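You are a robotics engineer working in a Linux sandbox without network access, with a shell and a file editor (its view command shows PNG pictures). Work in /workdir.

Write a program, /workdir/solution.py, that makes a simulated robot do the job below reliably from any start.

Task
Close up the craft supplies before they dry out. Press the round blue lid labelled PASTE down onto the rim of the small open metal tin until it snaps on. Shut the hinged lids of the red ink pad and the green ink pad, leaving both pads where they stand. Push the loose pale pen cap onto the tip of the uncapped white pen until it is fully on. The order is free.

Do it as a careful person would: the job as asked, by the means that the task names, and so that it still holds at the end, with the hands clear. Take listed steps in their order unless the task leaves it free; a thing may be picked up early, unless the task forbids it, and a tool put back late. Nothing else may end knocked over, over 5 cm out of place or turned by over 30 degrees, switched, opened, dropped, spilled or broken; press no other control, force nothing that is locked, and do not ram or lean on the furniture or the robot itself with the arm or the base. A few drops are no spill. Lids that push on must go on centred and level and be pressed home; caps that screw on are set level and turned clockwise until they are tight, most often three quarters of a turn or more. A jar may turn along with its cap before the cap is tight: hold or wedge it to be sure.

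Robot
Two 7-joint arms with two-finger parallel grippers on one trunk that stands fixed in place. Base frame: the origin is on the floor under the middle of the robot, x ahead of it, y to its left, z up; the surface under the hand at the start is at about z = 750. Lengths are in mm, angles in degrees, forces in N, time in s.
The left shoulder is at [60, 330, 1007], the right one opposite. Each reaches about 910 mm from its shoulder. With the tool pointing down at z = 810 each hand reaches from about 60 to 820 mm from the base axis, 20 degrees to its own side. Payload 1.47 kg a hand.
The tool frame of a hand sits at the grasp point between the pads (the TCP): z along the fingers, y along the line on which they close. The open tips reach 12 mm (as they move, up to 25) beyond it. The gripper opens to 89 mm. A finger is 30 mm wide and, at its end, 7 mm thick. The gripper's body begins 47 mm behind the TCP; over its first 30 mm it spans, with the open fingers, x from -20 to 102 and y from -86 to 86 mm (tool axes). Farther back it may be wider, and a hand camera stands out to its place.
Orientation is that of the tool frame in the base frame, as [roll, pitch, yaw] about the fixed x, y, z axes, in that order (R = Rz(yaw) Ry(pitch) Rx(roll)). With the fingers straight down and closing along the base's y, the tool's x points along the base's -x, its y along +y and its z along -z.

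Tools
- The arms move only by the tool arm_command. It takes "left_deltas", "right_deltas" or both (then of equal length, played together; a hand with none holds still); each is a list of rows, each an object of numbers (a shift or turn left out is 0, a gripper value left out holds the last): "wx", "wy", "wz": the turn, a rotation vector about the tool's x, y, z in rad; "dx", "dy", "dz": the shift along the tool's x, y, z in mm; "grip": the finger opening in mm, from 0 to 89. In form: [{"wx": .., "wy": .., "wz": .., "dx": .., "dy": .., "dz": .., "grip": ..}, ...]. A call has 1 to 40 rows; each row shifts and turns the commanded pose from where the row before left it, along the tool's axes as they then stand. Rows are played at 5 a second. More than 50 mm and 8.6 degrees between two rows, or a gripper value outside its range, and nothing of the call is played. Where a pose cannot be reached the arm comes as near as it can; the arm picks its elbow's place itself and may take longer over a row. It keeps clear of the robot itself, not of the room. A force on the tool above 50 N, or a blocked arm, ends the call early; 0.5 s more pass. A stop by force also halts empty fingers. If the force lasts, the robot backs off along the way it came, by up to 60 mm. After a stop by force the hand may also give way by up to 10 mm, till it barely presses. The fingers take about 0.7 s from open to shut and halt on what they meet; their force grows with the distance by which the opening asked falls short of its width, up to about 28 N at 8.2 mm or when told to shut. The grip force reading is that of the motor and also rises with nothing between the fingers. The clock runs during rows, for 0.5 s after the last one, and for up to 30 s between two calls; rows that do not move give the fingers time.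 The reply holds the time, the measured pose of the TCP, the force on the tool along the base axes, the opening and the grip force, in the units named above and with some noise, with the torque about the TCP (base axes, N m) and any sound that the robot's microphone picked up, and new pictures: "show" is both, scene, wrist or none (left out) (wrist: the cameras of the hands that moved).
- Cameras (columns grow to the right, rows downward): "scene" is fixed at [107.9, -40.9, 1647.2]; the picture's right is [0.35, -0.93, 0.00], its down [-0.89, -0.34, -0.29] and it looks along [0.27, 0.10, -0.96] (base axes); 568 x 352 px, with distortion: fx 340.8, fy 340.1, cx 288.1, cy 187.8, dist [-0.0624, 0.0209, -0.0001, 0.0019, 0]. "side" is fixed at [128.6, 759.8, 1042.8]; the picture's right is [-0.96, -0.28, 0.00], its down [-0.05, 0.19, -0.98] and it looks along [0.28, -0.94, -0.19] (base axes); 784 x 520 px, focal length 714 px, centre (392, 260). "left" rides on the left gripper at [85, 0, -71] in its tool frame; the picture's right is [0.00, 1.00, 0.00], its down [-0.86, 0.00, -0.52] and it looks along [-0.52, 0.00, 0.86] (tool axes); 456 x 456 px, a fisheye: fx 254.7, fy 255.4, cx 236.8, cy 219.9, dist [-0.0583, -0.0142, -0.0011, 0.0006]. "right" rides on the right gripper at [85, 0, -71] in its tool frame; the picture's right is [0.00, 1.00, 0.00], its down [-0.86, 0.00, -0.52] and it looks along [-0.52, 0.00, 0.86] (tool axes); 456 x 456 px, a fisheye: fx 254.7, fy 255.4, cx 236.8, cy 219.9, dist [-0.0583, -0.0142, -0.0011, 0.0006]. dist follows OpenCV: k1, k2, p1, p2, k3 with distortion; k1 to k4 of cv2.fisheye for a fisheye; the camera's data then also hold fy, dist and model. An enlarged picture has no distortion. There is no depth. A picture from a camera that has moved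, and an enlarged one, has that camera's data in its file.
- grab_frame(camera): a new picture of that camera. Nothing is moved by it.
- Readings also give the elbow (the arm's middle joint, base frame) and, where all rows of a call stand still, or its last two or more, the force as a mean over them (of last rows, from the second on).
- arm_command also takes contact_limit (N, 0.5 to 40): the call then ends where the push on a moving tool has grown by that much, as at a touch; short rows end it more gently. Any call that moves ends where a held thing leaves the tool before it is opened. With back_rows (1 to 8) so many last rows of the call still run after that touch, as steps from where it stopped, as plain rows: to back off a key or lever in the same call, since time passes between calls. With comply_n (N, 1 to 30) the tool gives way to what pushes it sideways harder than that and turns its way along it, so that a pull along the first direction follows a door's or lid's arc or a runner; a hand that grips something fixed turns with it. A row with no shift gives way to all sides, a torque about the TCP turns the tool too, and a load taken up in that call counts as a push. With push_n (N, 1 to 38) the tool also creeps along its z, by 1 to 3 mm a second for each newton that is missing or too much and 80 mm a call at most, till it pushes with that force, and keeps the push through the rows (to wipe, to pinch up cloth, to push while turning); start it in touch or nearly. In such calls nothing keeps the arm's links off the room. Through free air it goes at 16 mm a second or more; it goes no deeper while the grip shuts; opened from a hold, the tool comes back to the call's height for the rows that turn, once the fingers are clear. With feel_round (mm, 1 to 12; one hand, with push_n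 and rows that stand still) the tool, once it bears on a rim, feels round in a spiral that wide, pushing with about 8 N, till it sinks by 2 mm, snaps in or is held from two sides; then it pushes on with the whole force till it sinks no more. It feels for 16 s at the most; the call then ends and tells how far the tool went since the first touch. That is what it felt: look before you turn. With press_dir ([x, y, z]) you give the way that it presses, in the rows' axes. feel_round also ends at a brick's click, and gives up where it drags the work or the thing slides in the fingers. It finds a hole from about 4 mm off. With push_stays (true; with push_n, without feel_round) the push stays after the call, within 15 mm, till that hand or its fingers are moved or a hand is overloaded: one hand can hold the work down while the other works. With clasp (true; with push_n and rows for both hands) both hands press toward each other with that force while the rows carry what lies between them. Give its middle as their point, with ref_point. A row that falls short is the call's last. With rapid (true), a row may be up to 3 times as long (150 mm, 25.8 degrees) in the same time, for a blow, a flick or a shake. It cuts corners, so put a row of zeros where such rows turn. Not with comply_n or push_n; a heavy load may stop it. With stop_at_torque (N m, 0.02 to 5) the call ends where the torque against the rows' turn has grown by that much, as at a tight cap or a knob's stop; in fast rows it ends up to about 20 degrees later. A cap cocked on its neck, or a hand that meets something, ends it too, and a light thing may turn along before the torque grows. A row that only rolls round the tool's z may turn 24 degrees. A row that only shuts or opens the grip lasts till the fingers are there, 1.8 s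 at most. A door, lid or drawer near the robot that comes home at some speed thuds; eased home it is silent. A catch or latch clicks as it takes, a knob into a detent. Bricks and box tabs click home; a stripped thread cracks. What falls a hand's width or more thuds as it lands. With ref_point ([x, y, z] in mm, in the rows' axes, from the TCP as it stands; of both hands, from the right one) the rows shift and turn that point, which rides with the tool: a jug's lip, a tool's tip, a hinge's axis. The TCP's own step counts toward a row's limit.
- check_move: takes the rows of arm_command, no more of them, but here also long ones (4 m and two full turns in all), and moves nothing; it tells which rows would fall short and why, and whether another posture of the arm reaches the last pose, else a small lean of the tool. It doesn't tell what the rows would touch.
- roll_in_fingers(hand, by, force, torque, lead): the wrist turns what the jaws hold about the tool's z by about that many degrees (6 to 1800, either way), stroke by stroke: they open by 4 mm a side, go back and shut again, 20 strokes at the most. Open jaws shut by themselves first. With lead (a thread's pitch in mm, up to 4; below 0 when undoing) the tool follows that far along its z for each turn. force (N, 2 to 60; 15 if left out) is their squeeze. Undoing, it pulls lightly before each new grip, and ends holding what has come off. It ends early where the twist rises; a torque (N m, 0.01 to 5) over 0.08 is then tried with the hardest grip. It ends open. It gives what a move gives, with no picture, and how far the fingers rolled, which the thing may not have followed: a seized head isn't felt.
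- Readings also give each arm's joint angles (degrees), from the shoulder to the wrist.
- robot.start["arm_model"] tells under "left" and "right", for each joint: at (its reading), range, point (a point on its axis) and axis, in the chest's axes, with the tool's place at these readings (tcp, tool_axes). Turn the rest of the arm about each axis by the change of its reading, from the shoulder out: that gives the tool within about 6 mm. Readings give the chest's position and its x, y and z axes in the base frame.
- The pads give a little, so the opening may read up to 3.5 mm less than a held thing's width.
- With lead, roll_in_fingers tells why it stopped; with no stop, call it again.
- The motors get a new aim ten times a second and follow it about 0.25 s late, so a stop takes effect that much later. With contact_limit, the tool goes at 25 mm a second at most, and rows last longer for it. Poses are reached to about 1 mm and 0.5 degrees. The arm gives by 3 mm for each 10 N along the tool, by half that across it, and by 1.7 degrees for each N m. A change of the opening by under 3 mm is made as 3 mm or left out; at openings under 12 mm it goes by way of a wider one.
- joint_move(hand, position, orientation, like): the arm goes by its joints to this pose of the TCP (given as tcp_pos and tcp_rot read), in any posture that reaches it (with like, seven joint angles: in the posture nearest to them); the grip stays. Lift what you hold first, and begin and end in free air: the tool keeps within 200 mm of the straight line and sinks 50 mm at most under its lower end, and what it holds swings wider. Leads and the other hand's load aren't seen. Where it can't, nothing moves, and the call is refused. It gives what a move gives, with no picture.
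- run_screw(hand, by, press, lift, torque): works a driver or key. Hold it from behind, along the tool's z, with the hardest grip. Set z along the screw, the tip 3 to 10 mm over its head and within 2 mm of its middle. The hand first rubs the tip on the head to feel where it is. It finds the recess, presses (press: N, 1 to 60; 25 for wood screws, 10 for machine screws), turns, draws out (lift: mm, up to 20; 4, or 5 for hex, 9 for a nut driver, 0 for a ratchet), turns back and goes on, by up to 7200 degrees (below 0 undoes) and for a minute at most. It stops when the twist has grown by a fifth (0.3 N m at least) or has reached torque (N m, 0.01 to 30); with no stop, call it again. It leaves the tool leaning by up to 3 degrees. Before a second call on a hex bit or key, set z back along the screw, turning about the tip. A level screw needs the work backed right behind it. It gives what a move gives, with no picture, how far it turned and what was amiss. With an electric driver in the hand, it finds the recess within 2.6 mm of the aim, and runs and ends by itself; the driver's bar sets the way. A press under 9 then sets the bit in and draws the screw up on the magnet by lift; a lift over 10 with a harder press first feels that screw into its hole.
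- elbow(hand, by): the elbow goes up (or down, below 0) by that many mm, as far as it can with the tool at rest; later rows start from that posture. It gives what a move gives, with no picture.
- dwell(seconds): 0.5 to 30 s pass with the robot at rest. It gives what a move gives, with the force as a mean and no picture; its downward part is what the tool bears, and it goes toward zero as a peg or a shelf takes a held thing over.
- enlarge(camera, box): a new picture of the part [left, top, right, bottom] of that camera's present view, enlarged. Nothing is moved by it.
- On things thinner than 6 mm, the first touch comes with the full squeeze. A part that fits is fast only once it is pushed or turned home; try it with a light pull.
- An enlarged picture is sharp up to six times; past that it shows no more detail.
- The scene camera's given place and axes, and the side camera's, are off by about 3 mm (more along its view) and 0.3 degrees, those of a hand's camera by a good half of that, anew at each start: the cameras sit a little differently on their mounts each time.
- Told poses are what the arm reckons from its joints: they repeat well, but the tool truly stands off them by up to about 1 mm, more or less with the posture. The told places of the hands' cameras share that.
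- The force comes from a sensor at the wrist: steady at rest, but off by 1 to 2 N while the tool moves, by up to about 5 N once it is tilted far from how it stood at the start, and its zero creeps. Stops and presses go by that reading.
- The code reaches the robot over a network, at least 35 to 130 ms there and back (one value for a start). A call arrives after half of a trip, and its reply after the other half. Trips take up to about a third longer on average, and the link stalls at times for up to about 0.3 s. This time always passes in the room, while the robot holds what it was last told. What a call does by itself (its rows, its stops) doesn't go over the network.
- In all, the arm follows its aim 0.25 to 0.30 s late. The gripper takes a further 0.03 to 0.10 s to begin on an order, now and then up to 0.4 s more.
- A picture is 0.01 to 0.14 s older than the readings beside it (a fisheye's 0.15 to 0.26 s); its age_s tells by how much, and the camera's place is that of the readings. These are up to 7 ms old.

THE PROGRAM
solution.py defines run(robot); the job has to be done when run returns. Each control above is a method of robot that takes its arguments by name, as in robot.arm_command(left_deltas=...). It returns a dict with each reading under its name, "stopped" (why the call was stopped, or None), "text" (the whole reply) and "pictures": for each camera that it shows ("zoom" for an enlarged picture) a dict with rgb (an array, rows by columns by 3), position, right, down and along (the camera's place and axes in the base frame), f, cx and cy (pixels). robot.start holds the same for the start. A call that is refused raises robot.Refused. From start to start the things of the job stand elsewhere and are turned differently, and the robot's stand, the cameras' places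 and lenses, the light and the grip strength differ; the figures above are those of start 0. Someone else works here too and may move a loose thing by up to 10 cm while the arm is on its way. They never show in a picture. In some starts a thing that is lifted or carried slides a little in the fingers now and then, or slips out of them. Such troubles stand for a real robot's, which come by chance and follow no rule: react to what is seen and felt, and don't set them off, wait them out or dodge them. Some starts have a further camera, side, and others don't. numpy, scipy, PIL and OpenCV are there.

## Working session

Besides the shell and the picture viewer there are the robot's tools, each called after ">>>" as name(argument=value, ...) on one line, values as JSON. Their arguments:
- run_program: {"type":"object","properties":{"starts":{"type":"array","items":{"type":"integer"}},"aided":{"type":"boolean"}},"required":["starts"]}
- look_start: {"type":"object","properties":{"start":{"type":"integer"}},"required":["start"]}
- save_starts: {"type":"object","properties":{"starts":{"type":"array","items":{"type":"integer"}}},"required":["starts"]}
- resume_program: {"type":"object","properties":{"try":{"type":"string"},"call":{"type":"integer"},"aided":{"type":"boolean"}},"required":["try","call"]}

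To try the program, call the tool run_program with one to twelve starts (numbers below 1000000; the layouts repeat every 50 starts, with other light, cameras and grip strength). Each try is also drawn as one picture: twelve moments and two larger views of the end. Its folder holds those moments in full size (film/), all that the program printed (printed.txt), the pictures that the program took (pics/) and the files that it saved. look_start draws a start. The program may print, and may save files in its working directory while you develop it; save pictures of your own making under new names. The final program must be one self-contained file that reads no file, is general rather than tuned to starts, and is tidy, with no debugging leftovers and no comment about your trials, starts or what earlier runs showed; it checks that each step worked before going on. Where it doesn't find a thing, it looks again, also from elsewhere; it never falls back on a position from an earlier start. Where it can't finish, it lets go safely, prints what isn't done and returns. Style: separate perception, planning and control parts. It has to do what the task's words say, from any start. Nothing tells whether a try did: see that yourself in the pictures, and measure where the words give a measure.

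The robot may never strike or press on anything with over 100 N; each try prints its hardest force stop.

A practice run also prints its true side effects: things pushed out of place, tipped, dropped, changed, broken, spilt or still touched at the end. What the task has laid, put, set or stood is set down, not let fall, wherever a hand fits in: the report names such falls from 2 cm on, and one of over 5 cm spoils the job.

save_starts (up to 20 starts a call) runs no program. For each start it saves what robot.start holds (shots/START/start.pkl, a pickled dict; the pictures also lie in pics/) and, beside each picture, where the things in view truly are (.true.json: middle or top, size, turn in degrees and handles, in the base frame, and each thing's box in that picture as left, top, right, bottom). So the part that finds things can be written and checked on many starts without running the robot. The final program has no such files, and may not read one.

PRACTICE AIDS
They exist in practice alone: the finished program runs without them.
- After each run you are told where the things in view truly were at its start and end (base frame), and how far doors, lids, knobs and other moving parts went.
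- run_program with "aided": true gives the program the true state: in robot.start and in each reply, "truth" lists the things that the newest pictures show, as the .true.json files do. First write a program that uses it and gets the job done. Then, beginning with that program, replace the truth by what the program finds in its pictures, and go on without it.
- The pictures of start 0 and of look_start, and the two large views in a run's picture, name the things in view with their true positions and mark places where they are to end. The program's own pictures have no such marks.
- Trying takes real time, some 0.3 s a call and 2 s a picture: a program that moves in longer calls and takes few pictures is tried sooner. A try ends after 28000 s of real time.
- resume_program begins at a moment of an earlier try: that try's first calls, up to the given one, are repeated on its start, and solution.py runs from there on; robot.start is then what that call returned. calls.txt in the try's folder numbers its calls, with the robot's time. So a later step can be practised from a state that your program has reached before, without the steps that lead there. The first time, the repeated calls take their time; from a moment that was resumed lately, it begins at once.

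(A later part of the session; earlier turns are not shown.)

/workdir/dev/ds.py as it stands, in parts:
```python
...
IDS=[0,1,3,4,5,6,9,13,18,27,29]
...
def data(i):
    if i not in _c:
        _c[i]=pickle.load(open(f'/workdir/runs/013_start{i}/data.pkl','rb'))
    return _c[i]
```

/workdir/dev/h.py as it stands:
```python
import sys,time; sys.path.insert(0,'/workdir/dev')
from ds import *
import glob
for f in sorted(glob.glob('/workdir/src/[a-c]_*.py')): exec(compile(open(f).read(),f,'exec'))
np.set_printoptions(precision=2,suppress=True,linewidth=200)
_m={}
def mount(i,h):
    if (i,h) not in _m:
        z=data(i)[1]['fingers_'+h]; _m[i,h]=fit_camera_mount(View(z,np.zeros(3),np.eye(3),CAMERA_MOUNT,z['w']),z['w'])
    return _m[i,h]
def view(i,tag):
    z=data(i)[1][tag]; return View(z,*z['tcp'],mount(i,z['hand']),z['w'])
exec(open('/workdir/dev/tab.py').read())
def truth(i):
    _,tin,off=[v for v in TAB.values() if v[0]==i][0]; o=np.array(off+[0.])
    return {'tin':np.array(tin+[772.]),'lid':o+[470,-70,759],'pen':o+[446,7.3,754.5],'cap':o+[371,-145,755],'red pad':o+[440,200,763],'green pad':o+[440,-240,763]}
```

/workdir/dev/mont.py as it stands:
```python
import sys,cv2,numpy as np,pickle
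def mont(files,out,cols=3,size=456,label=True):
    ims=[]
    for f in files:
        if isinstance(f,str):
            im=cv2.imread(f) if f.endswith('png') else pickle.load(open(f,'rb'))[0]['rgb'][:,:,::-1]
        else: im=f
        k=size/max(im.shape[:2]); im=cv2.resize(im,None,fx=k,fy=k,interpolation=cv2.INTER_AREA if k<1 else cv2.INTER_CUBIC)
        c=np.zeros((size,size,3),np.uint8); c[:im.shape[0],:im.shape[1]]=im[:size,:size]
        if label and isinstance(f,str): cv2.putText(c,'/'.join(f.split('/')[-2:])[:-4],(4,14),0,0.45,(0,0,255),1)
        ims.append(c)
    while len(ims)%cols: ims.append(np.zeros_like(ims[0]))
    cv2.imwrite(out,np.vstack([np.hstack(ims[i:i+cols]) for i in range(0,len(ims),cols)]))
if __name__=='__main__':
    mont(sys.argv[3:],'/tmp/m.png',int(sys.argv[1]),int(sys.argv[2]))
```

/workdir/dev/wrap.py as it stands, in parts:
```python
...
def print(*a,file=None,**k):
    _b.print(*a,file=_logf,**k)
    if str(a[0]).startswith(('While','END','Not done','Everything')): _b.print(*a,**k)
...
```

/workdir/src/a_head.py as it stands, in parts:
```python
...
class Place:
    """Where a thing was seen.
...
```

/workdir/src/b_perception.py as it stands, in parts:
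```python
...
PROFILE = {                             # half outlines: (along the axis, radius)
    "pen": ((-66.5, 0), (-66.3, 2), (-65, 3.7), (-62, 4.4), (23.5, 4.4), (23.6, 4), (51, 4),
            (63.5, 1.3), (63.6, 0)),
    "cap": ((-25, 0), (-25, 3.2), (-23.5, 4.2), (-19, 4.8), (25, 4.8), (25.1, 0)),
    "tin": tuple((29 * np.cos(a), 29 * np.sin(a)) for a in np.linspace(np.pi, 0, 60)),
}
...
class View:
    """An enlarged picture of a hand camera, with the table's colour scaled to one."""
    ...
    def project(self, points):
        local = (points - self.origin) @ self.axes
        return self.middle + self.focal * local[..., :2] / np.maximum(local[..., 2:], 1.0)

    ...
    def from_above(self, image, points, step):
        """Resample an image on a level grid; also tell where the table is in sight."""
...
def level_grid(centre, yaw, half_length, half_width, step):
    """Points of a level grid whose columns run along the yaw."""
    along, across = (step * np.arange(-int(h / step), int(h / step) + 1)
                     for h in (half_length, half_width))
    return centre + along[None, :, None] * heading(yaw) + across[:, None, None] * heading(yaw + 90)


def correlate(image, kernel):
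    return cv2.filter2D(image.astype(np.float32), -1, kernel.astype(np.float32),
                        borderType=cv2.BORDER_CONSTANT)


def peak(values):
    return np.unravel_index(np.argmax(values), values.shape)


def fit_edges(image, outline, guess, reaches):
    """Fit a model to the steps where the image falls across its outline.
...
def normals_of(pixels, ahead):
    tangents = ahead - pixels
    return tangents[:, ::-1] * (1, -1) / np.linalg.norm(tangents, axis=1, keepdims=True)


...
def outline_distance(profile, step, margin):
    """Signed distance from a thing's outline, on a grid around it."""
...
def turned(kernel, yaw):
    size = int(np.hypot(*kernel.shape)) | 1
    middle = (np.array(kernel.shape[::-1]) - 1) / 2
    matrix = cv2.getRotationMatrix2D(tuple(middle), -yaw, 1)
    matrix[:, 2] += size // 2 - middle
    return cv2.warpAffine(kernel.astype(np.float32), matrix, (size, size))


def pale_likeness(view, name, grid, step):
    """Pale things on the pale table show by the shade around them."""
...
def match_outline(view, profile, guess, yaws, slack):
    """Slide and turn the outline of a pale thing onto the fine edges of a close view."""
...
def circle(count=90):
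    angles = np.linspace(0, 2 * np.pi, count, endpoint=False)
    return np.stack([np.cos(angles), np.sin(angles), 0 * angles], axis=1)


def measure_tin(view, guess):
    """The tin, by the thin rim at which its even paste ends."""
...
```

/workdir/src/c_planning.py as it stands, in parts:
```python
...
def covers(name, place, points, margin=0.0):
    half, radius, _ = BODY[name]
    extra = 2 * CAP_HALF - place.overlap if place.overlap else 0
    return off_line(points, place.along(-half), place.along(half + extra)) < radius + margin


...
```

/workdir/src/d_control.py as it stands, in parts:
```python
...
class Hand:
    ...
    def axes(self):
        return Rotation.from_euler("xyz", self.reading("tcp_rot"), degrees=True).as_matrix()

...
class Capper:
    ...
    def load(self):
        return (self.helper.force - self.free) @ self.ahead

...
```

```bash
cd /workdir; python3 dev/mont.py 4 330 runs/022_start5/v075.pkl runs/022_start5/v061.pkl runs/022_start13/v167.pkl runs/021_start1/v077.pkl runs/022_start13/v005.pkl 2>/dev/null || true; ls runs/022_start13/*.pkl | head -14; grep -n "LEADS\|survey" runs/022_start13/log.txt | cut -c1-170 | head -40
```

```text
runs/022_start13/v003.pkl
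runs/022_start13/v004.pkl
runs/022_start13/v006.pkl
runs/022_start13/v007.pkl
runs/022_start13/v009.pkl
runs/022_start13/v012.pkl
runs/022_start13/v013.pkl
runs/022_start13/v015.pkl
runs/022_start13/v017.pkl
runs/022_start13/v020.pkl
runs/022_start13/v037.pkl
runs/022_start13/v039.pkl
runs/022_start13/v057.pkl
runs/022_start13/v060.pkl
2:#2 8s R swing<travel<look<survey           [398.3, -250.1, 1059.0] y179.8 F[0.2, -0.1, -0.3] w88.8 q[13, -26, 0, 126, 0, 79, 14] 
4:#5 12s R swing<travel<look<survey           [639.0, -250.4, 1059.5] y179.9 F[-0.1, -0.4, 0.0] w88.8 q[10, 22, -3, 72, 1, 85, 7] 
6:#8 16s R swing<travel<look<survey           [399.1, -0.8, 1058.9] y179.9 F[0.2, -0.4, 0.2] w88.8 q[32, -1, 12, 103, 0, 78, 44] 
8:#11 24s L swing<travel<look<survey           [561.3, -0.4, 1059.1] y-0.1 F[0.2, -0.1, -0.2] w88.8 q[24, 27, 14, 67, -7, 87, -143] 
10:#14 30s L swing<travel<look<survey           [398.7, 250.2, 1059.3] y-180.0 F[0.0, -0.2, -0.1] w88.8 q[12, -26, 1, 126, 1, 79, 13] 
11:#16 34s L swing<travel<look<survey           [638.6, 249.8, 1059.5] y179.9 F[0.1, 0.1, 0.0] w88.8 q[9, 22, -1, 72, 0, 85, 8] 
12:   LEADS red pad [([388.0, 142.0], 0.9), ([652.0, 364.0], 0.8), ([638.0, 402.0], 0.46)]
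13:   LEADS green pad [([392.0, -286.0], 0.86)]
14:   LEADS lid [([420.0, -120.0], 0.97)]
15:   LEADS tin [([432.0, -127.0], 0.42), ([393.0, -352.0], 0.34), ([304.0, -184.0], 0.34)]
16:   LEADS pen [([388.0, -40.0], 0.72), ([430.0, -50.0], 0.51), ([734.0, 250.0], 0.41)]
17:   LEADS cap [([318.0, -194.0], 0.44), ([717.0, 280.0], 0.43), ([756.0, 214.0], 0.4)]
84:   LEADS tin [([304.0, -187.0], 0.35)]
102:#101 176s R swing<travel<look<survey           [398.2, -250.4, 1059.2] y-179.9 F[0.0, 0.3, 0.3] w88.8 q[12, -26, 1, 126, 0, 79, 13] 
103:#103 179s R swing<travel<look<survey           [638.0, -250.2, 1058.5] y-179.9 F[0.3, -0.3, 0.0] w88.8 q[9, 22, -2, 73, 1, 85, 7] 
104:#105 182s R swing<travel<look<survey           [399.3, -0.7, 1059.3] y-180.0 F[0.2, 0.2, 0.3] w88.8 q[31, -1, 13, 103, 0, 78, 44] 
106:#108 188s L swing<travel<look<survey           [561.6, -0.7, 1059.2] y0.0 F[0.4, 0.2, -0.2] w88.8 q[22, 27, 17, 66, -8, 87, -142] 
107:#110 192s L swing<travel<look<survey           [398.3, 249.5, 1059.4] y-180.0 F[0.2, -0.2, -0.4] w88.8 q[11, -26, 2, 126, 1, 79, 12] 
108:#112 194s L swing<travel<look<survey           [638.6, 250.2, 1059.7] y179.9 F[0.2, 0.1, -0.4] w88.8 q[8, 23, 0, 72, 0, 86, 8] 
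109:   LEADS tin [([492.0, -218.0], 0.43), ([462.0, -272.0], 0.34), ([303.0, -184.0], 0.34)]
127:#131 222s R swing<travel<look<survey           [356.7, -284.3, 1059.1] y90.0 F[0.5, 0.0, 0.6] w88.8 q[7, -35, 1, 133, 1, 82, 98] 
128:#132 223s R travel<look<survey<guesses         [330.0, -288.0, 1059.1] y90.1 F[0.4, 0.3, 0.1] w88.8 
129:#134 225s R swing<travel<look<survey           [570.4, -288.3, 1059.3] y90.1 F[-0.2, 0.0, 0.2] w88.8 q[4, 6, 0, 94, 0, 80, 94] 
131:#137 231s L swing<travel<look<survey           [330.2, 37.9, 1058.8] y-90.1 F[-0.1, 0.0, 0.2] w88.8 q[44, -16, 2, 118, 1, 78, 137] 
132:#139 234s L swing<travel<look<survey           [570.3, 38.5, 1059.1] y-90.2 F[0.3, 0.3, -0.1] w88.8 q[30, 23, 0, 71, 0, 86, 120] 
133:#141 236s L swing<travel<look<survey           [356.2, 284.4, 1059.0] y-90.1 F[0.2, -0.1, -0.1] w88.8 q[7, -35, 1, 133, 1, 82, 98] 
134:#142 237s L travel<look<survey<guesses         [330.4, 288.4, 1059.1] y-90.2 F[0.2, 0.0, -0.2] w88.8 
135:#144 240s L swing<travel<look<survey           [569.2, 288.3, 1059.3] y-90.2 F[0.1, 0.0, -0.1] w88.8 q[5, 6, 0, 94, 0, 80, 94] 
136:   LEADS tin [([270.0, 3.0], 0.67), ([394.0, -288.0], 0.35), ([224.0, 150.0], 0.33)]
```

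```bash
cd /workdir; python3 dev/mont.py 3 420 runs/022_start5/v075.pkl runs/022_start13/v167.pkl runs/021_start1/v077.pkl runs/022_start13/v009.pkl runs/022_start13/v004.pkl runs/022_start13/v015.pkl && echo ok
```

```text
ok
```

View /tmp/m.png

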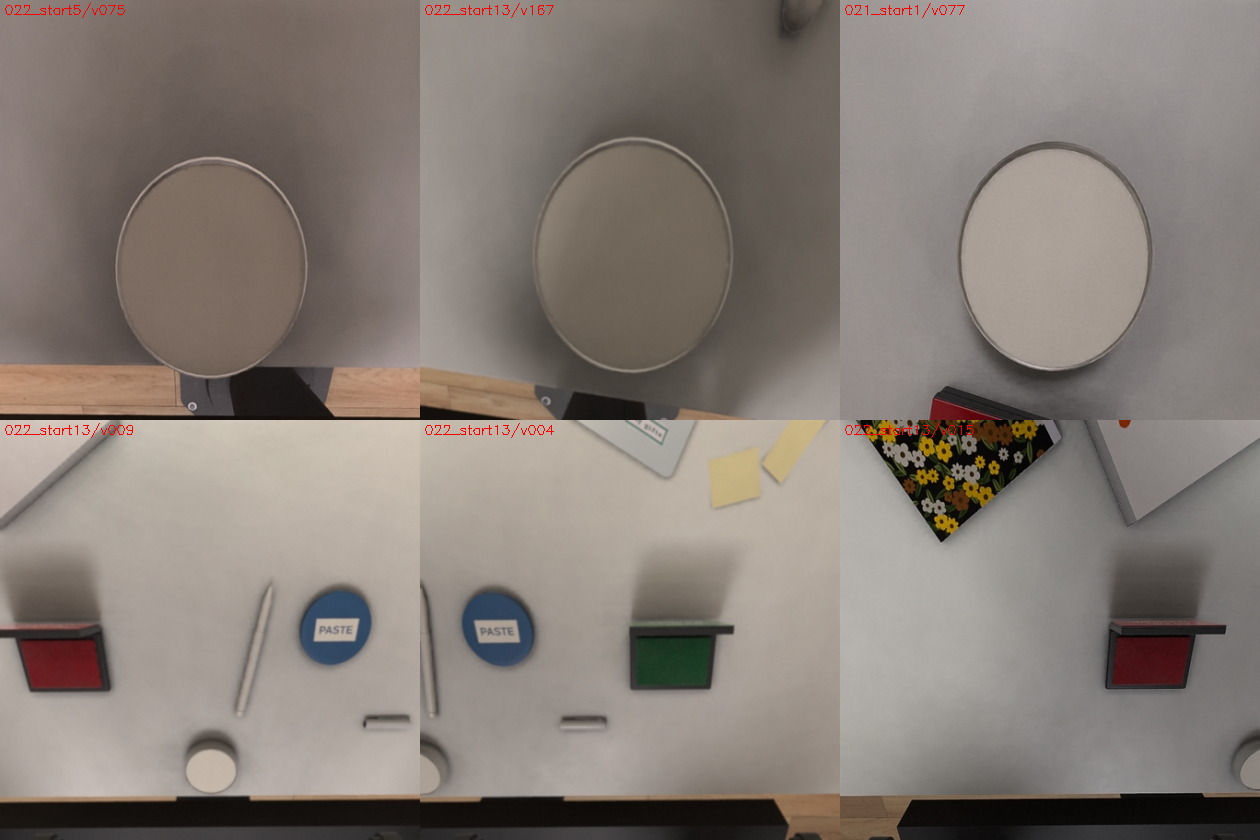

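```bash
cd /workdir; cat dev/ds.py; python3 - <<'E'
exec(open('/workdir/dev/h.py').read())
print(IDS)
d=data(IDS[0])
print({k:(v['hand'],np.round(v['tcp'][0]).tolist(),v['rgb'].shape) for k,v in d[1].items()})
E
ls runs | tr '\n' ' '
```

```text
import pickle,glob,numpy as np,sys
sys.path.insert(0,'/workdir/dev')
from mont import mont
IDS=[0,1,3,4,5,6,9,13,18,27,29]
_c={}
def data(i):
    if i not in _c:
        _c[i]=pickle.load(open(f'/workdir/runs/013_start{i}/data.pkl','rb'))
    return _c[i]
[0, 1, 3, 4, 5, 6, 9, 13, 18, 27, 29]
{'s0': ('right', [400.0, -150.0, 1079.0], (456, 456, 3)), 's1': ('right', [600.0, -150.0, 1079.0], (456, 456, 3)), 'green': ('right', [399.0, -193.0, 919.0], (456, 456, 3)), 'lid': ('right', [461.0, -17.0, 859.0], (456, 456, 3)), 'fingers_right': ('right', [461.0, -17.0, 859.0], (456, 456, 3)), 'tin': ('right', [640.0, -15.0, 874.0], (456, 456, 3)), 'cap': ('right', [325.0, -56.0, 854.0], (456, 456, 3)), 'pen': ('right', [362.0, 69.0, 889.0], (456, 456, 3)), 's2': ('left', [400.0, 150.0, 1079.0], (456, 456, 3)), 's3': ('left', [600.0, 150.0, 1079.0], (456, 456, 3)), 'red': ('left', [391.0, 254.0, 919.0], (456, 456, 3)), 'lid2': ('left', [461.0, -17.0, 859.0], (456, 456, 3)), 'fingers_left': ('left', [461.0, -17.0, 859.0], (456, 456, 3))}
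003_start0 004_start0 005_start0 006_start0 007_start0 008_start0 009_start0 010_start0 011_start0 012_start10 012_start2 013_start0 013_start1 013_start13 013_start18 013_start25 013_start27 013_start29 013_start3 013_start4 013_start5 013_start6 013_start9 014_start1 015_start0 015_start1 016_start1 017_start1 018_start1 019_start1 020_start1 021_start0 021_start1 022_start10 022_start13 022_start18 022_start25 022_start27 022_start5 
```

```bash
cd /workdir; cat > dev/tinviews.py <<'E'
import re,os,pickle
def runviews(run):
    """(n, View, log lines)"""
    log=open(run+'/log.txt' if os.path.exists(run+'/log.txt') else run+'/printed.txt').read()
    return log
def V(run,n):
    return View(*pickle.load(open(f'{run}/v{n:03d}.pkl','rb')))
def start_of(run): return int(run.split('start')[1])%50
def tin_views():
    out=[]
    for i in IDS:
        t=truth(i)['tin']
        for tag in ('s0','s1','s2','s3','tin'):
            if tag in data(i)[1]: out.append((f'013_{i}_{tag}',view(i,tag),t,tag=='tin'))
    for run in sorted(glob.glob('/workdir/runs/02[1-9]_*'))+sorted(glob.glob('/workdir/runs/0[3-9]?_*')):
        if start_of(run)>39: continue
        log=runviews(run); t=truth(start_of(run))['tin']
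        close={int(n) for n in re.findall(r'v(\d+) MEASURE tin',log)}
        held=[int(n) for n in re.findall(r'v(\d+) HELD',log)]
        for f in sorted(glob.glob(run+'/v*.pkl')):
            n=int(f[-7:-4]); a=pickle.load(open(f,'rb'))
            if held and n>=held[0]: break
            if a[1][2]>1000 or n in close: out.append((f'{os.path.basename(run)}_{n}',View(*a),t,n in close))
    return out
E
cat > dev/t1.py <<'E'
exec(open('/workdir/dev/h.py').read()); exec(open('/workdir/dev/tinviews.py').read())
def rim_likeness(view, name, grid, step, soft=0.02, w=1.2):
    logs, seen = view.from_above(np.log(view.rgb), grid, step)
    down, right = np.gradient(cv2.GaussianBlur(logs.mean(axis=2), (0, 0), 0.6))
    slope = (right + 1j * down) * seen
    edges = slope ** 2 / (np.abs(slope) ** 2 + soft ** 2)
    offsets = level_grid(np.zeros(3), 0, 34, 34, step) @ (1, 1j, 0)
    ring = np.exp(-((np.abs(offsets) - 29.3) / w) ** 2 + 2j * np.angle(offsets))
    ring /= np.abs(ring).sum()
    disc = np.abs(offsets) < 24
    flaws = np.abs(edges) + (logs.std(axis=2) > 0.15) + (logs.mean(axis=2) < -0.9) + ~seen
    likeness = correlate(edges.real, ring.real) + correlate(edges.imag, ring.imag) - correlate(flaws, disc / disc.sum())
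    return likeness
res=[]
for name,v,t,close in tin_views():
    ray=v.axes[:,2]; c=v.origin+ray*(772-v.origin[2])/ray[2]
    grid=level_grid(c,0,*( (120,120) if close else (270,270)),1.5)
    px=v.project(t+30*circle(12)); inview=(px>0).all() and (px<455).all()
    d=np.linalg.norm(grid-t,axis=2)
    reach=(grid[...,0]<740)&(np.abs(grid[...,1])<380)
    o=[]
    for L in (pale_likeness(v,'tin',grid,1.5)[0],rim_likeness(v,'tin',grid,1.5),rim_likeness(v,'tin',grid,1.5,0.01),rim_likeness(v,'tin',grid,1.5,0.01,0.8)):
        a=L[d<8].max() if inview and (d<8).any() else np.nan
        M=np.where((d>40)&reach,L,-1); o+=[a,M.max()]
    res.append(o)
    if inview or o[3]>0.3: print('%-18s'%name,'C' if close else ' ',np.round(o,2),grid[peak(M)][:2].round())
res=np.array(res); print(np.nanmin(res[:,::2],0),res[:,1::2].max(0))
E
python3 dev/t1.py
```

```text
013_0_s0             [0.67 0.35 0.66 0.17 0.65 0.21 0.68 0.21] [ 569. -239.]
013_0_s1             [0.83 0.25 0.85 0.14 0.84 0.23 0.87 0.23] [ 578. -240.]
013_0_s2             [0.55 0.38 0.61 0.32 0.61 0.29 0.63 0.3 ] [543. 269.]
013_0_s3             [0.82 0.3  0.84 0.27 0.83 0.2  0.85 0.22] [543. 268.]
013_0_tin          C [ 0.81  0.11  0.71  0.04  0.62 -0.05  0.63 -0.05] [645.  27.]
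013_1_s2             [0.79 0.35 0.84 0.29 0.79 0.23 0.83 0.24] [591. 218.]
013_1_s3             [ nan 0.3   nan 0.27  nan 0.16  nan 0.17] [592. 217.]
013_1_tin          C [ 0.64  0.18  0.85  0.01  0.85 -0.02  0.86 -0.01] [381. 136.]
013_3_s0             [0.69 0.34 0.74 0.16 0.68 0.09 0.7  0.1 ] [412. -31.]
013_3_s2             [0.69 0.35 0.64 0.23 0.52 0.11 0.55 0.13] [592. 221.]
013_3_tin          C [ 0.58  0.11  0.85 -0.    0.83 -0.12  0.84 -0.11] [336. -28.]
013_4_s0             [0.71 0.33 0.76 0.11 0.66 0.01 0.67 0.01] [ 614. -284.]
013_4_s1             [ nan 0.3   nan 0.11  nan 0.05  nan 0.06] [708.   5.]
013_4_s2             [0.83 0.37 0.81 0.23 0.65 0.07 0.66 0.07] [592. 218.]
013_4_s3             [ nan 0.3   nan 0.23  nan 0.07  nan 0.08] [593. 220.]
013_4_tin          C [ 0.85  0.16  0.86 -0.05  0.85 -0.18  0.86 -0.17] [480.  41.]
013_5_s2             [ nan 0.37  nan 0.3   nan 0.25  nan 0.26] [542. 219.]
013_5_tin          C [ 0.51  0.21  0.81  0.01  0.82 -0.05  0.83 -0.05] [288.  94.]
013_6_s1             [0.75 0.36 0.78 0.14 0.81 0.13 0.84 0.14] [ 625. -333.]
013_6_s3             [0.75 0.34 0.74 0.27 0.7  0.14 0.71 0.15] [593. 170.]
013_6_tin          C [ 0.75  0.15  0.69 -0.01  0.57 -0.13  0.59 -0.12] [711. -31.]
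013_9_s0             [ nan 0.34  nan 0.16  nan 0.1   nan 0.1 ] [ 597. -156.]
013_9_s2             [0.73 0.34 0.71 0.25 0.6  0.12 0.63 0.13] [642. 269.]
013_9_s3             [0.86 0.38 0.87 0.22 0.76 0.11 0.78 0.11] [ 681. -116.]
013_9_tin          C [ 0.82  0.16  0.85  0.01  0.85 -0.12  0.86 -0.12] [579. 100.]
013_13_s0            [0.49 0.4  0.23 0.19 0.24 0.14 0.25 0.14] [ 570. -333.]
013_13_s2            [0.5  0.33 0.3  0.28 0.28 0.2  0.28 0.21] [542. 168.]
013_13_tin         C [ 0.7   0.17  0.86 -0.02  0.86 -0.12  0.88 -0.11] [301. -53.]
013_18_s2            [0.64 0.36 0.79 0.26 0.66 0.12 0.69 0.14] [592. 170.]
013_18_s3            [ nan 0.32  nan 0.2   nan 0.05  nan 0.05] [705.  43.]
013_18_tin         C [ 0.52  0.24  0.88 -0.07  0.85 -0.14  0.88 -0.14] [387. 219.]
013_27_s0            [0.73 0.39 0.66 0.15 0.56 0.08 0.59 0.09] [652. -17.]
013_27_s1            [0.87 0.32 0.86 0.13 0.76 0.09 0.79 0.09] [661.   3.]
013_27_s2            [0.73 0.36 0.7  0.29 0.64 0.23 0.68 0.25] [543. 220.]
013_27_s3            [0.8  0.29 0.76 0.24 0.67 0.13 0.71 0.14] [733. 330.]
013_27_tin         C [ 0.8   0.11  0.66 -0.04  0.52 -0.17  0.54 -0.17] [582. -84.]
013_29_s0            [ 0.57  0.35  0.76  0.12  0.64 -0.01  0.66 -0.01] [609. -20.]
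013_29_s1            [0.5  0.35 0.43 0.12 0.36 0.06 0.37 0.06] [712. -69.]
013_29_s2            [0.75 0.35 0.84 0.32 0.8  0.28 0.82 0.29] [593. 170.]
013_29_s3            [0.59 0.36 0.46 0.27 0.43 0.17 0.43 0.18] [595. 169.]
013_29_tin         C [ 0.69  0.23  0.86 -0.09  0.87 -0.21  0.88 -0.21] [405.  27.]
021_start0_13        [0.83 0.29 0.84 0.15 0.84 0.13 0.86 0.14] [628. -77.]
021_start0_62      C [ 0.71  0.12  0.66 -0.05  0.5  -0.16  0.52 -0.15] [668. -44.]
021_start0_76      C [ 0.58  0.12  0.23 -0.05  0.04 -0.18  0.07 -0.18] [555.  14.]
021_start1_9         [0.63 0.44 0.81 0.16 0.79 0.11 0.81 0.12] [419. -25.]
021_start1_15        [0.71 0.33 0.83 0.16 0.8  0.07 0.82 0.08] [312. 241.]
021_start1_62      C [ 0.66  0.3   0.57  0.03  0.36 -0.05  0.38 -0.05] [360. 251.]
021_start1_77      C [ 0.71  0.14  0.8   0.    0.78 -0.14  0.8  -0.14] [359. 245.]
022_start10_13       [0.85 0.3  0.79 0.11 0.69 0.03 0.72 0.03] [706. -16.]
022_start10_63     C [ 0.74  0.13  0.71  0.    0.57 -0.09  0.59 -0.09] [588. -86.]
022_start10_75     C [ 0.63  0.12  0.32 -0.05  0.17 -0.18  0.18 -0.17] [546.   5.]
022_start13_9        [0.24 0.34 0.84 0.16 0.83 0.13 0.86 0.13] [263. -76.]
022_start13_106      [0.24 0.34 0.85 0.16 0.85 0.13 0.88 0.13] [ 261. -179.]
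022_start13_138      [0.67 0.3  0.86 0.13 0.83 0.08 0.86 0.09] [253. -64.]
022_start13_153    C [ 0.45  0.33  0.71 -0.01  0.56 -0.08  0.57 -0.08] [253.  65.]
022_start13_167    C [ 0.39  0.28  0.58 -0.27  0.47 -0.27  0.51 -0.27] [  89. -126.]
022_start18_15       [0.67 0.35 0.84 0.15 0.75 0.05 0.77 0.05] [526. 234.]
022_start18_17       [0.54 0.3  0.83 0.22 0.75 0.12 0.79 0.13] [593. 172.]
022_start18_61     C [ 0.6   0.2   0.79 -0.05  0.7  -0.15  0.71 -0.14] [506. 199.]
022_start18_75     C [ 0.46  0.15  0.8  -0.07  0.76 -0.21  0.8  -0.21] [395. 246.]
022_start25_13       [0.72 0.3  0.76 0.13 0.76 0.06 0.79 0.07] [460. -24.]
022_start25_59     C [ 0.79  0.22  0.78 -0.05  0.69 -0.21  0.7  -0.21] [652.  28.]
022_start25_73     C [ 0.82  0.09  0.73 -0.06  0.59 -0.23  0.6  -0.23] [703.  -3.]
022_start27_13       [0.88 0.35 0.82 0.13 0.75 0.1  0.76 0.11] [657.  16.]
022_start27_62     C [ 0.76  0.13  0.71 -0.02  0.56 -0.12  0.57 -0.12] [532. -94.]
022_start27_74     C [ 0.62  0.13  0.26 -0.09  0.06 -0.22  0.09 -0.21] [493.  -2.]
022_start5_9         [0.47 0.34 0.86 0.17 0.83 0.14 0.87 0.14] [333. 183.]
022_start5_15        [0.48 0.34 0.86 0.19 0.83 0.16 0.84 0.17] [536. 219.]
022_start5_61      C [ 0.49  0.21  0.61  0.06  0.37 -0.03  0.39 -0.04] [250. 206.]
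022_start5_75      C [ 0.27  0.33  0.63 -0.23  0.6  -0.27  0.61 -0.27] [314.  25.]
022_start5_87      C [ 0.5   0.23  0.61  0.06  0.37 -0.02  0.39 -0.02] [256. 208.]
022_start5_101     C [ 0.28  0.33  0.62 -0.2   0.61 -0.27  0.62 -0.27] [313.  25.]
022_start5_113     C [ 0.5   0.19  0.61  0.08  0.37 -0.04  0.38 -0.03] [253. 202.]
022_start5_127     C [ 0.25  0.34  0.66 -0.26  0.64 -0.27  0.65 -0.27] [314.  24.]
022_start5_139     C [ 0.5   0.23  0.6   0.07  0.37 -0.02  0.4  -0.03] [256. 206.]
022_start5_153     C [ 0.26  0.34  0.65 -0.23  0.62 -0.27  0.62 -0.27] [314.  24.]
022_start5_165     C [ 0.5   0.23  0.6   0.06  0.36 -0.02  0.38 -0.02] [256. 207.]
022_start5_179     C [ 0.29  0.32  0.65 -0.21  0.62 -0.27  0.64 -0.27] [313.  25.]
022_start5_191     C [ 0.5   0.19  0.59  0.06  0.35 -0.03  0.37 -0.03] [256. 207.]
022_start5_205     C [ 0.26  0.34  0.65 -0.24  0.62 -0.27  0.63 -0.27] [314.  24.]
022_start5_217     C [ 0.5   0.23  0.59  0.07  0.36 -0.02  0.38 -0.03] [256. 207.]
022_start5_231     C [ 0.27  0.33  0.61 -0.23  0.6  -0.27  0.62 -0.27] [313.  24.]
[0.24 0.23 0.04 0.07] [0.45 0.32 0.29 0.3 ]
```

```bash
cd /workdir; python3 dev/mont.py 4 330 runs/021_start0/v076.pkl runs/022_start10/v075.pkl runs/022_start27/v074.pkl runs/021_start1/v062.pkl && echo ok; grep -h "MEASURE tin" runs/02[12]*/log.txt runs/021*/printed.txt | cut -c1-150 | grep -v "252.0, 144.0\|None"
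```

```text
ok
   v063 MEASURE tin [594.0, -27.0, 772.0] -> [594.8, -26.5, 772.0] y0.0 s0.94 o0 ov0 n[0.0, 0.0]  T[595.0, -27.0, 761.0] y-150.0 t0
   v075 MEASURE tin [595.0, -27.0, 772.0] -> [595.3, -26.8, 772.0] y0.0 s0.70 o0 ov0 n[0.0, 0.0]  T[595.0, -27.0, 761.0] y-150.0 t0
   v153 MEASURE tin [270.0, 3.0, 772.0] -> [268.2, 2.5, 772.0] y0.0 s0.93 o0 ov0 n[0.0, 0.0]  T[269.0, 2.0, 761.0] y146.0 t0
   v167 MEASURE tin [268.0, 2.0, 772.0] -> [268.2, 3.3, 772.0] y0.0 s0.84 o0 ov0 n[0.0, 0.0]  T[269.0, 2.0, 761.0] y146.0 t0
   v061 MEASURE tin [453.0, 240.0, 772.0] -> [451.8, 238.8, 772.0] y0.0 s1.00 o0 ov0 n[0.0, 0.0]  T[452.0, 239.0, 761.0] y-91.0 t0
   v075 MEASURE tin [452.0, 239.0, 772.0] -> [452.0, 238.8, 772.0] y0.0 s1.00 o0 ov0 n[0.0, 0.0]  T[452.0, 239.0, 761.0] y-91.0 t0
   v059 MEASURE tin [708.0, 56.0, 772.0] -> [710.2, 57.5, 772.0] y0.0 s1.00 o0 ov0 n[0.0, 0.0]  T[710.0, 57.0, 761.0] y-178.0 t0
   v073 MEASURE tin [710.0, 57.0, 772.0] -> [711.0, 57.4, 772.0] y0.0 s1.00 o0 ov0 n[0.0, 0.0]  T[710.0, 57.0, 761.0] y-178.0 t0
   v062 MEASURE tin [540.0, -32.0, 772.0] -> [541.3, -33.9, 772.0] y0.0 s0.77 o0 ov0 n[0.0, 0.0]  T[541.0, -33.0, 761.0] y-134.0 t0
   v074 MEASURE tin [541.0, -34.0, 772.0] -> [540.7, -34.1, 772.0] y0.0 s0.73 o0 ov0 n[0.0, 0.0]  T[541.0, -33.0, 761.0] y-134.0 t0
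   v062 MEASURE tin [603.0, -16.0, 772.0] -> [602.4, -17.6, 772.0] y0.0 s1.00 o0 ov0 n[0.0, 0.0]  T[602.0, -17.0, 761.0] y-147.0 t0
   v076 MEASURE tin [602.0, -18.0, 772.0] -> [602.7, -17.6, 772.0] y0.0 s0.72 o0 ov0 n[0.0, 0.0]  T[602.0, -17.0, 761.0] y-147.0 t0
   v062 MEASURE tin [354.0, 190.0, 772.0] -> [351.8, 188.9, 772.0] y0.0 s0.66 o0 ov0 n[0.0, 0.0]  T[351.0, 189.0, 761.0] y-42.0 t0
   v077 MEASURE tin [352.0, 189.0, 772.0] -> [350.6, 188.9, 772.0] y0.0 s1.00 o0 ov0 n[0.0, 0.0]  T[351.0, 189.0, 761.0] y-42.0 t0
```

View /tmp/m.png

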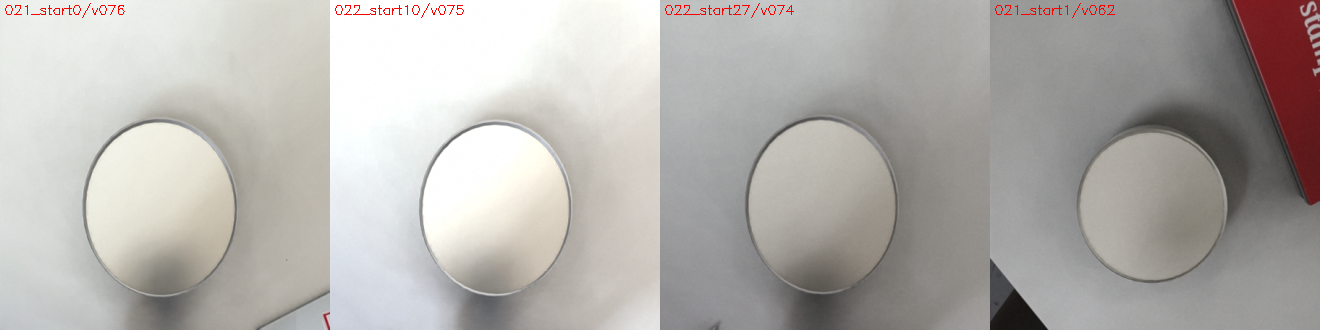

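```bash
cd /workdir; cat > dev/t1.py <<'E'
exec(open('/workdir/dev/h.py').read()); exec(open('/workdir/dev/tinviews.py').read())
def rim_likeness(view, name, grid, step, soft=0.02, hp=2.5, k=1.0):
    logs, seen = view.from_above(np.log(view.rgb), grid, step)
    shade = logs.mean(axis=2)
    down, right = np.gradient(cv2.GaussianBlur(shade, (0, 0), 0.5) - k*cv2.GaussianBlur(shade, (0, 0), hp))
    slope = (right + 1j * down) * seen
    edges = slope ** 2 / (np.abs(slope) ** 2 + soft ** 2)
    offsets = level_grid(np.zeros(3), 0, 34, 34, step) @ (1, 1j, 0)
    ring = np.exp(-(np.abs(offsets) - 29.3) ** 2 + 2j * np.angle(offsets))
    ring /= np.abs(ring).sum()
    disc = np.abs(offsets) < 22
    flaws = np.abs(edges) + (logs.std(axis=2) > 0.15) + (shade < -0.9) + 0.5*~seen
    likeness = correlate(edges.real, ring.real) + correlate(edges.imag, ring.imag) - correlate(flaws, disc / disc.sum())
    return likeness
def measure_tin2(view, guess):
    guess = match_outline(view, PROFILE["tin"], guess, [0], 6)
    ring = circle()
    inside = cv2.fillConvexPoly(np.zeros(view.grey.shape, np.uint8), view.project(guess.centre + 25 * ring).astype(np.int32), 1)
    nearest = ndimage.distance_transform_edt(inside == 0, return_distances=False, return_indices=True)
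    paste = cv2.GaussianBlur(view.grey, (0, 0), 2)[tuple(nearest)]
    image = -np.minimum(np.abs(np.log(view.grey / paste)), 0.25) * 2
    def outline(shift):
        pixels = view.project(guess.centre + (*shift[:2], 0) + (28.8 + shift[2]) * ring)
        return pixels, normals_of(pixels, np.roll(pixels, 1, axis=0))
    shift, share = fit_edges(image, outline, np.zeros(3), (5, 3))
    return Place(guess.centre + (*shift[:2], 0), shift[2], share)
res=[]
for name,v,t,close in tin_views():
    if name.startswith('022_start5_') and int(name.split('_')[-1])>101: continue
    ray=v.axes[:,2]; c=v.origin+ray*(772-v.origin[2])/ray[2]
    grid=level_grid(c,0,*( (120,120) if close else (270,270)),1.5)
    px=v.project(t+30*circle(12)); inview=(px>0).all() and (px<455).all()
    d=np.linalg.norm(grid-t,axis=2)
    reach=(grid[...,0]<740)&(np.abs(grid[...,1])<380)
    o=[]
    P=pale_likeness(v,'tin',grid,1.5)[0]; R=rim_likeness(v,'tin',grid,1.5,0.015,3)
    for L in (rim_likeness(v,'tin',grid,1.5),R,rim_likeness(v,'tin',grid,1.5,0.01,2),(P+R)/2):
        a=L[d<8].max() if inview and (d<8).any() else np.nan
        M=np.where((d>40)&reach,L,-1); o+=[a,M.max()]
    res.append(o)
    x=''
    if close and inview:
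        g=Place(grid[peak(R)]); a=measure_tin(v,g); b=measure_tin2(v,g)
        x=(a and ((a.centre-t)[:2].round(1).tolist(),round(a.score,2)),(b.centre-t)[:2].round(1).tolist(),round(b.score,2),round(b.yaw,2))
    if inview and (close or o[2]<0.6) or o[3]>0.3: print('%-18s'%name,'C' if close else ' ',np.round(o,2),x)
res=np.array(res); print(np.nanmin(res[:,::2],0),res[:,1::2].max(0))
E
python3 dev/t1.py | sed 's/np.float64//g'
```

```text
013_0_s0             [0.57 0.19 0.57 0.17 0.61 0.15 0.61 0.18] 
013_0_s2             [0.49 0.21 0.52 0.21 0.54 0.21 0.51 0.23] 
013_0_tin          C [0.69 0.07 0.68 0.06 0.71 0.05 0.73 0.06] (([-0.2, -0.8], 0.86), [-0.2, -0.9], 0.9, (0.07))
013_1_tin          C [0.76 0.05 0.72 0.04 0.75 0.03 0.68 0.06] (([-0.5, -0.3], 0.98), [-0.5, -0.3], 0.98, (-0.08))
013_3_s0             [0.63 0.2  0.57 0.18 0.58 0.14 0.63 0.19] 
013_3_s2             [0.52 0.22 0.44 0.18 0.39 0.14 0.56 0.18] 
013_3_tin          C [0.74 0.05 0.7  0.03 0.72 0.   0.63 0.04] (([-0.5, 0.1], 0.87), [-0.2, 0.1], 0.79, (-0.12))
013_4_s0             [0.64 0.12 0.58 0.07 0.55 0.03 0.64 0.14] 
013_4_tin          C [ 0.76  0.07  0.72  0.03  0.74 -0.01  0.78  0.07] (([-0.9, -0.3], 0.9), [-0.9, -0.3], 0.9, (0.08))
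013_5_tin          C [0.71 0.06 0.71 0.06 0.73 0.05 0.59 0.06] (([-0.3, 0.2], 0.88), [-0.3, 0.1], 0.9, (-0.23))
013_6_tin          C [0.71 0.13 0.67 0.09 0.69 0.12 0.71 0.09] (([0.6, 0.6], 0.99), [0.5, 0.4], 0.99, (0.17))
013_9_s2             [0.61 0.21 0.56 0.15 0.53 0.14 0.65 0.18] 
013_9_tin          C [0.74 0.05 0.73 0.04 0.74 0.01 0.78 0.06] (([-0.9, -0.5], 0.91), [-0.9, -0.5], 0.91, (0.15))
013_13_s0            [0.25 0.24 0.22 0.24 0.25 0.22 0.34 0.22] 
013_13_s2            [0.25 0.24 0.21 0.2  0.22 0.22 0.33 0.2 ] 
013_13_tin         C [0.78 0.06 0.75 0.04 0.78 0.02 0.73 0.06] (([-0.3, -0.6], 0.88), [-0.2, -0.6], 0.88, (0.15))
013_18_tin         C [0.75 0.04 0.71 0.03 0.72 0.   0.62 0.07] (([-0.3, 0.3], 0.89), [-0.3, 0.3], 0.9, (0.07))
013_27_s0            [0.58 0.2  0.55 0.17 0.55 0.12 0.64 0.2 ] 
013_27_tin         C [0.66 0.06 0.66 0.04 0.67 0.03 0.71 0.07] (([-0.4, -0.6], 0.79), [-1.0, -0.8], 0.88, (-0.17))
013_29_s0            [0.63 0.16 0.58 0.11 0.55 0.03 0.57 0.16] 
013_29_s1            [0.34 0.09 0.3  0.07 0.27 0.05 0.39 0.13] 
013_29_s3            [0.4  0.29 0.36 0.25 0.38 0.26 0.45 0.25] 
013_29_tin         C [0.75 0.04 0.74 0.02 0.75 0.01 0.71 0.06] (([-0.0, 0.2], 0.88), [-0.0, 0.2], 0.81, (0.09))
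021_start0_62      C [0.69 0.05 0.66 0.03 0.65 0.02 0.66 0.04] (([0.4, -0.6], 1.0), [0.4, -0.6], 1.0, (-0.19))
021_start0_76      C [0.61 0.07 0.58 0.05 0.59 0.03 0.56 0.02] (([0.7, -0.6], 0.72), [0.5, -0.9], 0.98, (0.01))
021_start1_62      C [0.71 0.09 0.65 0.08 0.69 0.05 0.65 0.08] (([0.8, -0.1], 0.64), [0.9, -0.1], 0.7, (0.33))
021_start1_77      C [ 0.7   0.04  0.65  0.02  0.69 -0.02  0.68  0.02] (([-0.4, -0.1], 1.0), [-0.4, -0.1], 1.0, (-0.0))
022_start10_63     C [0.71 0.05 0.66 0.04 0.68 0.03 0.7  0.05] (([-0.2, 0.5], 0.94), [-0.1, 0.5], 0.96, (-0.16))
022_start10_75     C [0.64 0.05 0.61 0.02 0.63 0.02 0.61 0.03] (([0.3, 0.3], 0.69), [0.3, 0.2], 0.96, (0.0))
022_start13_153    C [0.77 0.09 0.73 0.08 0.77 0.06 0.59 0.05] (([-0.9, 0.5], 0.91), [-0.7, 0.3], 1.0, (-0.17))
022_start13_167    C [ 0.57  0.03  0.59 -0.02  0.61 -0.02  0.48  0.04] (([-0.8, 1.4], 0.86), [-0.0, 1.2], 0.94, (-0.12))
022_start18_61     C [ 0.75  0.05  0.7   0.02  0.74 -0.01  0.64  0.07] (([-0.2, -0.2], 1.0), [-0.2, -0.2], 1.0, (-0.15))
022_start18_75     C [ 0.71  0.01  0.66 -0.02  0.7  -0.04  0.56  0.06] (([0.0, -0.2], 1.0), [0.0, -0.2], 1.0, (-0.2))
022_start25_13       [0.59 0.12 0.6  0.07 0.61 0.04 0.65 0.16] 
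022_start25_59     C [ 0.72  0.04  0.69  0.02  0.69 -0.01  0.73  0.05] (([0.2, 0.4], 1.0), [0.2, 0.4], 1.0, (-0.15))
022_start25_73     C [ 0.71  0.03  0.66  0.01  0.71 -0.02  0.73  0.01] (([1.0, 0.4], 1.0), [0.9, 0.4], 1.0, (0.0))
022_start27_62     C [0.72 0.04 0.68 0.04 0.69 0.01 0.7  0.06] (([-0.5, -0.9], 0.98), [-0.5, -0.9], 0.98, (-0.41))
022_start27_74     C [ 0.63  0.02  0.59 -0.01  0.6  -0.04  0.57  0.  ] (([-0.2, -1.0], 0.73), [-0.4, -1.2], 0.97, (-0.52))
022_start5_9         [0.67 0.16 0.59 0.14 0.68 0.12 0.52 0.14] 
022_start5_61      C [0.66 0.11 0.61 0.11 0.65 0.08 0.53 0.08] (([1.0, 0.9], 0.82), [1.2, 0.7], 0.98, (-0.16))
022_start5_75      C [ 0.47 -0.01  0.46 -0.07  0.51 -0.08  0.35  0.09] (([0.3, 0.3], 0.81), [1.0, -0.1], 0.93, (0.03))
022_start5_87      C [0.66 0.13 0.59 0.12 0.66 0.11 0.52 0.09] (([0.6, 0.6], 0.82), [0.8, 0.4], 0.94, (-0.11))
022_start5_101     C [ 0.44  0.02  0.45 -0.05  0.52 -0.06  0.35  0.09] (([0.0, 0.5], 0.81), [0.8, 0.1], 0.97, (-0.07))
[0.25 0.21 0.22 0.33] [0.3  0.26 0.27 0.29]
```

```bash
cd /workdir; cat > dev/t2.py <<'E'
exec(open('/workdir/dev/h.py').read()); exec(open('/workdir/dev/tinviews.py').read())
def edge_likeness(view, name, grid, step, soft=0.02, hp=2.5, w=1.0,m=12,k=1.0):
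    logs, seen = view.from_above(np.log(view.rgb), grid, step)
    shade = logs.mean(axis=2)
    down, right = np.gradient(cv2.GaussianBlur(shade, (0, 0), 0.5) - cv2.GaussianBlur(shade, (0, 0), hp))
    slope = (right + 1j * down) * seen
    edges = slope ** 2 / (np.abs(slope) ** 2 + soft ** 2)
    odd = (logs.std(axis=2) > 0.15) + (shade < -0.9) + 0.5*~seen
    yaws={"pen":range(0,180,4),"cap":range(0,180,10)}[name]
    distance = outline_distance(PROFILE[name], step, m)
    gy,gx=np.gradient(distance,step)
    ring=np.exp(-(distance/w)**2); ring/=ring.sum()
    rim=ring*np.exp(2j*np.angle(gx+1j*gy))
    around=(distance>7)&(distance<m); body=distance<0
    maps=[]
    for yaw in yaws:
        r=(turned(rim.real,yaw)+1j*turned(rim.imag,yaw))*np.exp(2j*np.radians(yaw))
        maps.append(correlate(edges.real,r.real)+correlate(edges.imag,r.imag)-k*correlate(np.abs(edges),turned(around/around.sum(),yaw))-correlate(odd,turned(body/body.sum(),yaw)))
    return np.max(maps,axis=0)*seen
import sys
views=[(n,v,int(n.split('_')[1].replace('start',''))%50) for n,v,t,c in tin_views() if not c]
for name in ('cap','pen'):
  res=[]
  for n,v,i in views:
    T=truth(i); t=T[name]
    ray=v.axes[:,2]; c=v.origin+ray*(t[2]-v.origin[2])/ray[2]
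    grid=level_grid(c,0,270,270,1.5)
    px=v.project(t+{'cap':30,'pen':70}[name]*circle(12)); inview=(px>0).all() and (px<455).all() and v.clear[px[:,1].astype(int),px[:,0].astype(int)].all()
    d=np.linalg.norm(grid-t,axis=2)
    reach=(grid[...,0]<740)&(np.abs(grid[...,1])<380)&~covers('pen',Place(T['pen'],-12),grid,10)
    P=pale_likeness(v,name,grid,1.5)[0]; R=edge_likeness(v,name,grid,1.5); o=[]
    for L in (P,R,edge_likeness(v,name,grid,1.5,0.03,2),(P+R)/2):
        a=L[d<8].max() if inview and (d<8).any() else np.nan
        M=np.where((d>40)&reach,L,-1); o+=[a,M.max()]
    res.append(o)
    if inview and min(o[0],o[2])<0.5 or o[3]>0.45: print(name,'%-18s'%n,np.round(o,2),grid[peak(M)][:2].round())
  res=np.array(res); print(name,np.nanmin(res[:,::2],0),np.nanmean(res[:,::2],0),res[:,1::2].max(0))
E
time python3 dev/t2.py
```

```text
Still running in the background as job /tmp/bash_jobs.1000/bc7d1b35e005 (pid 4304).
```

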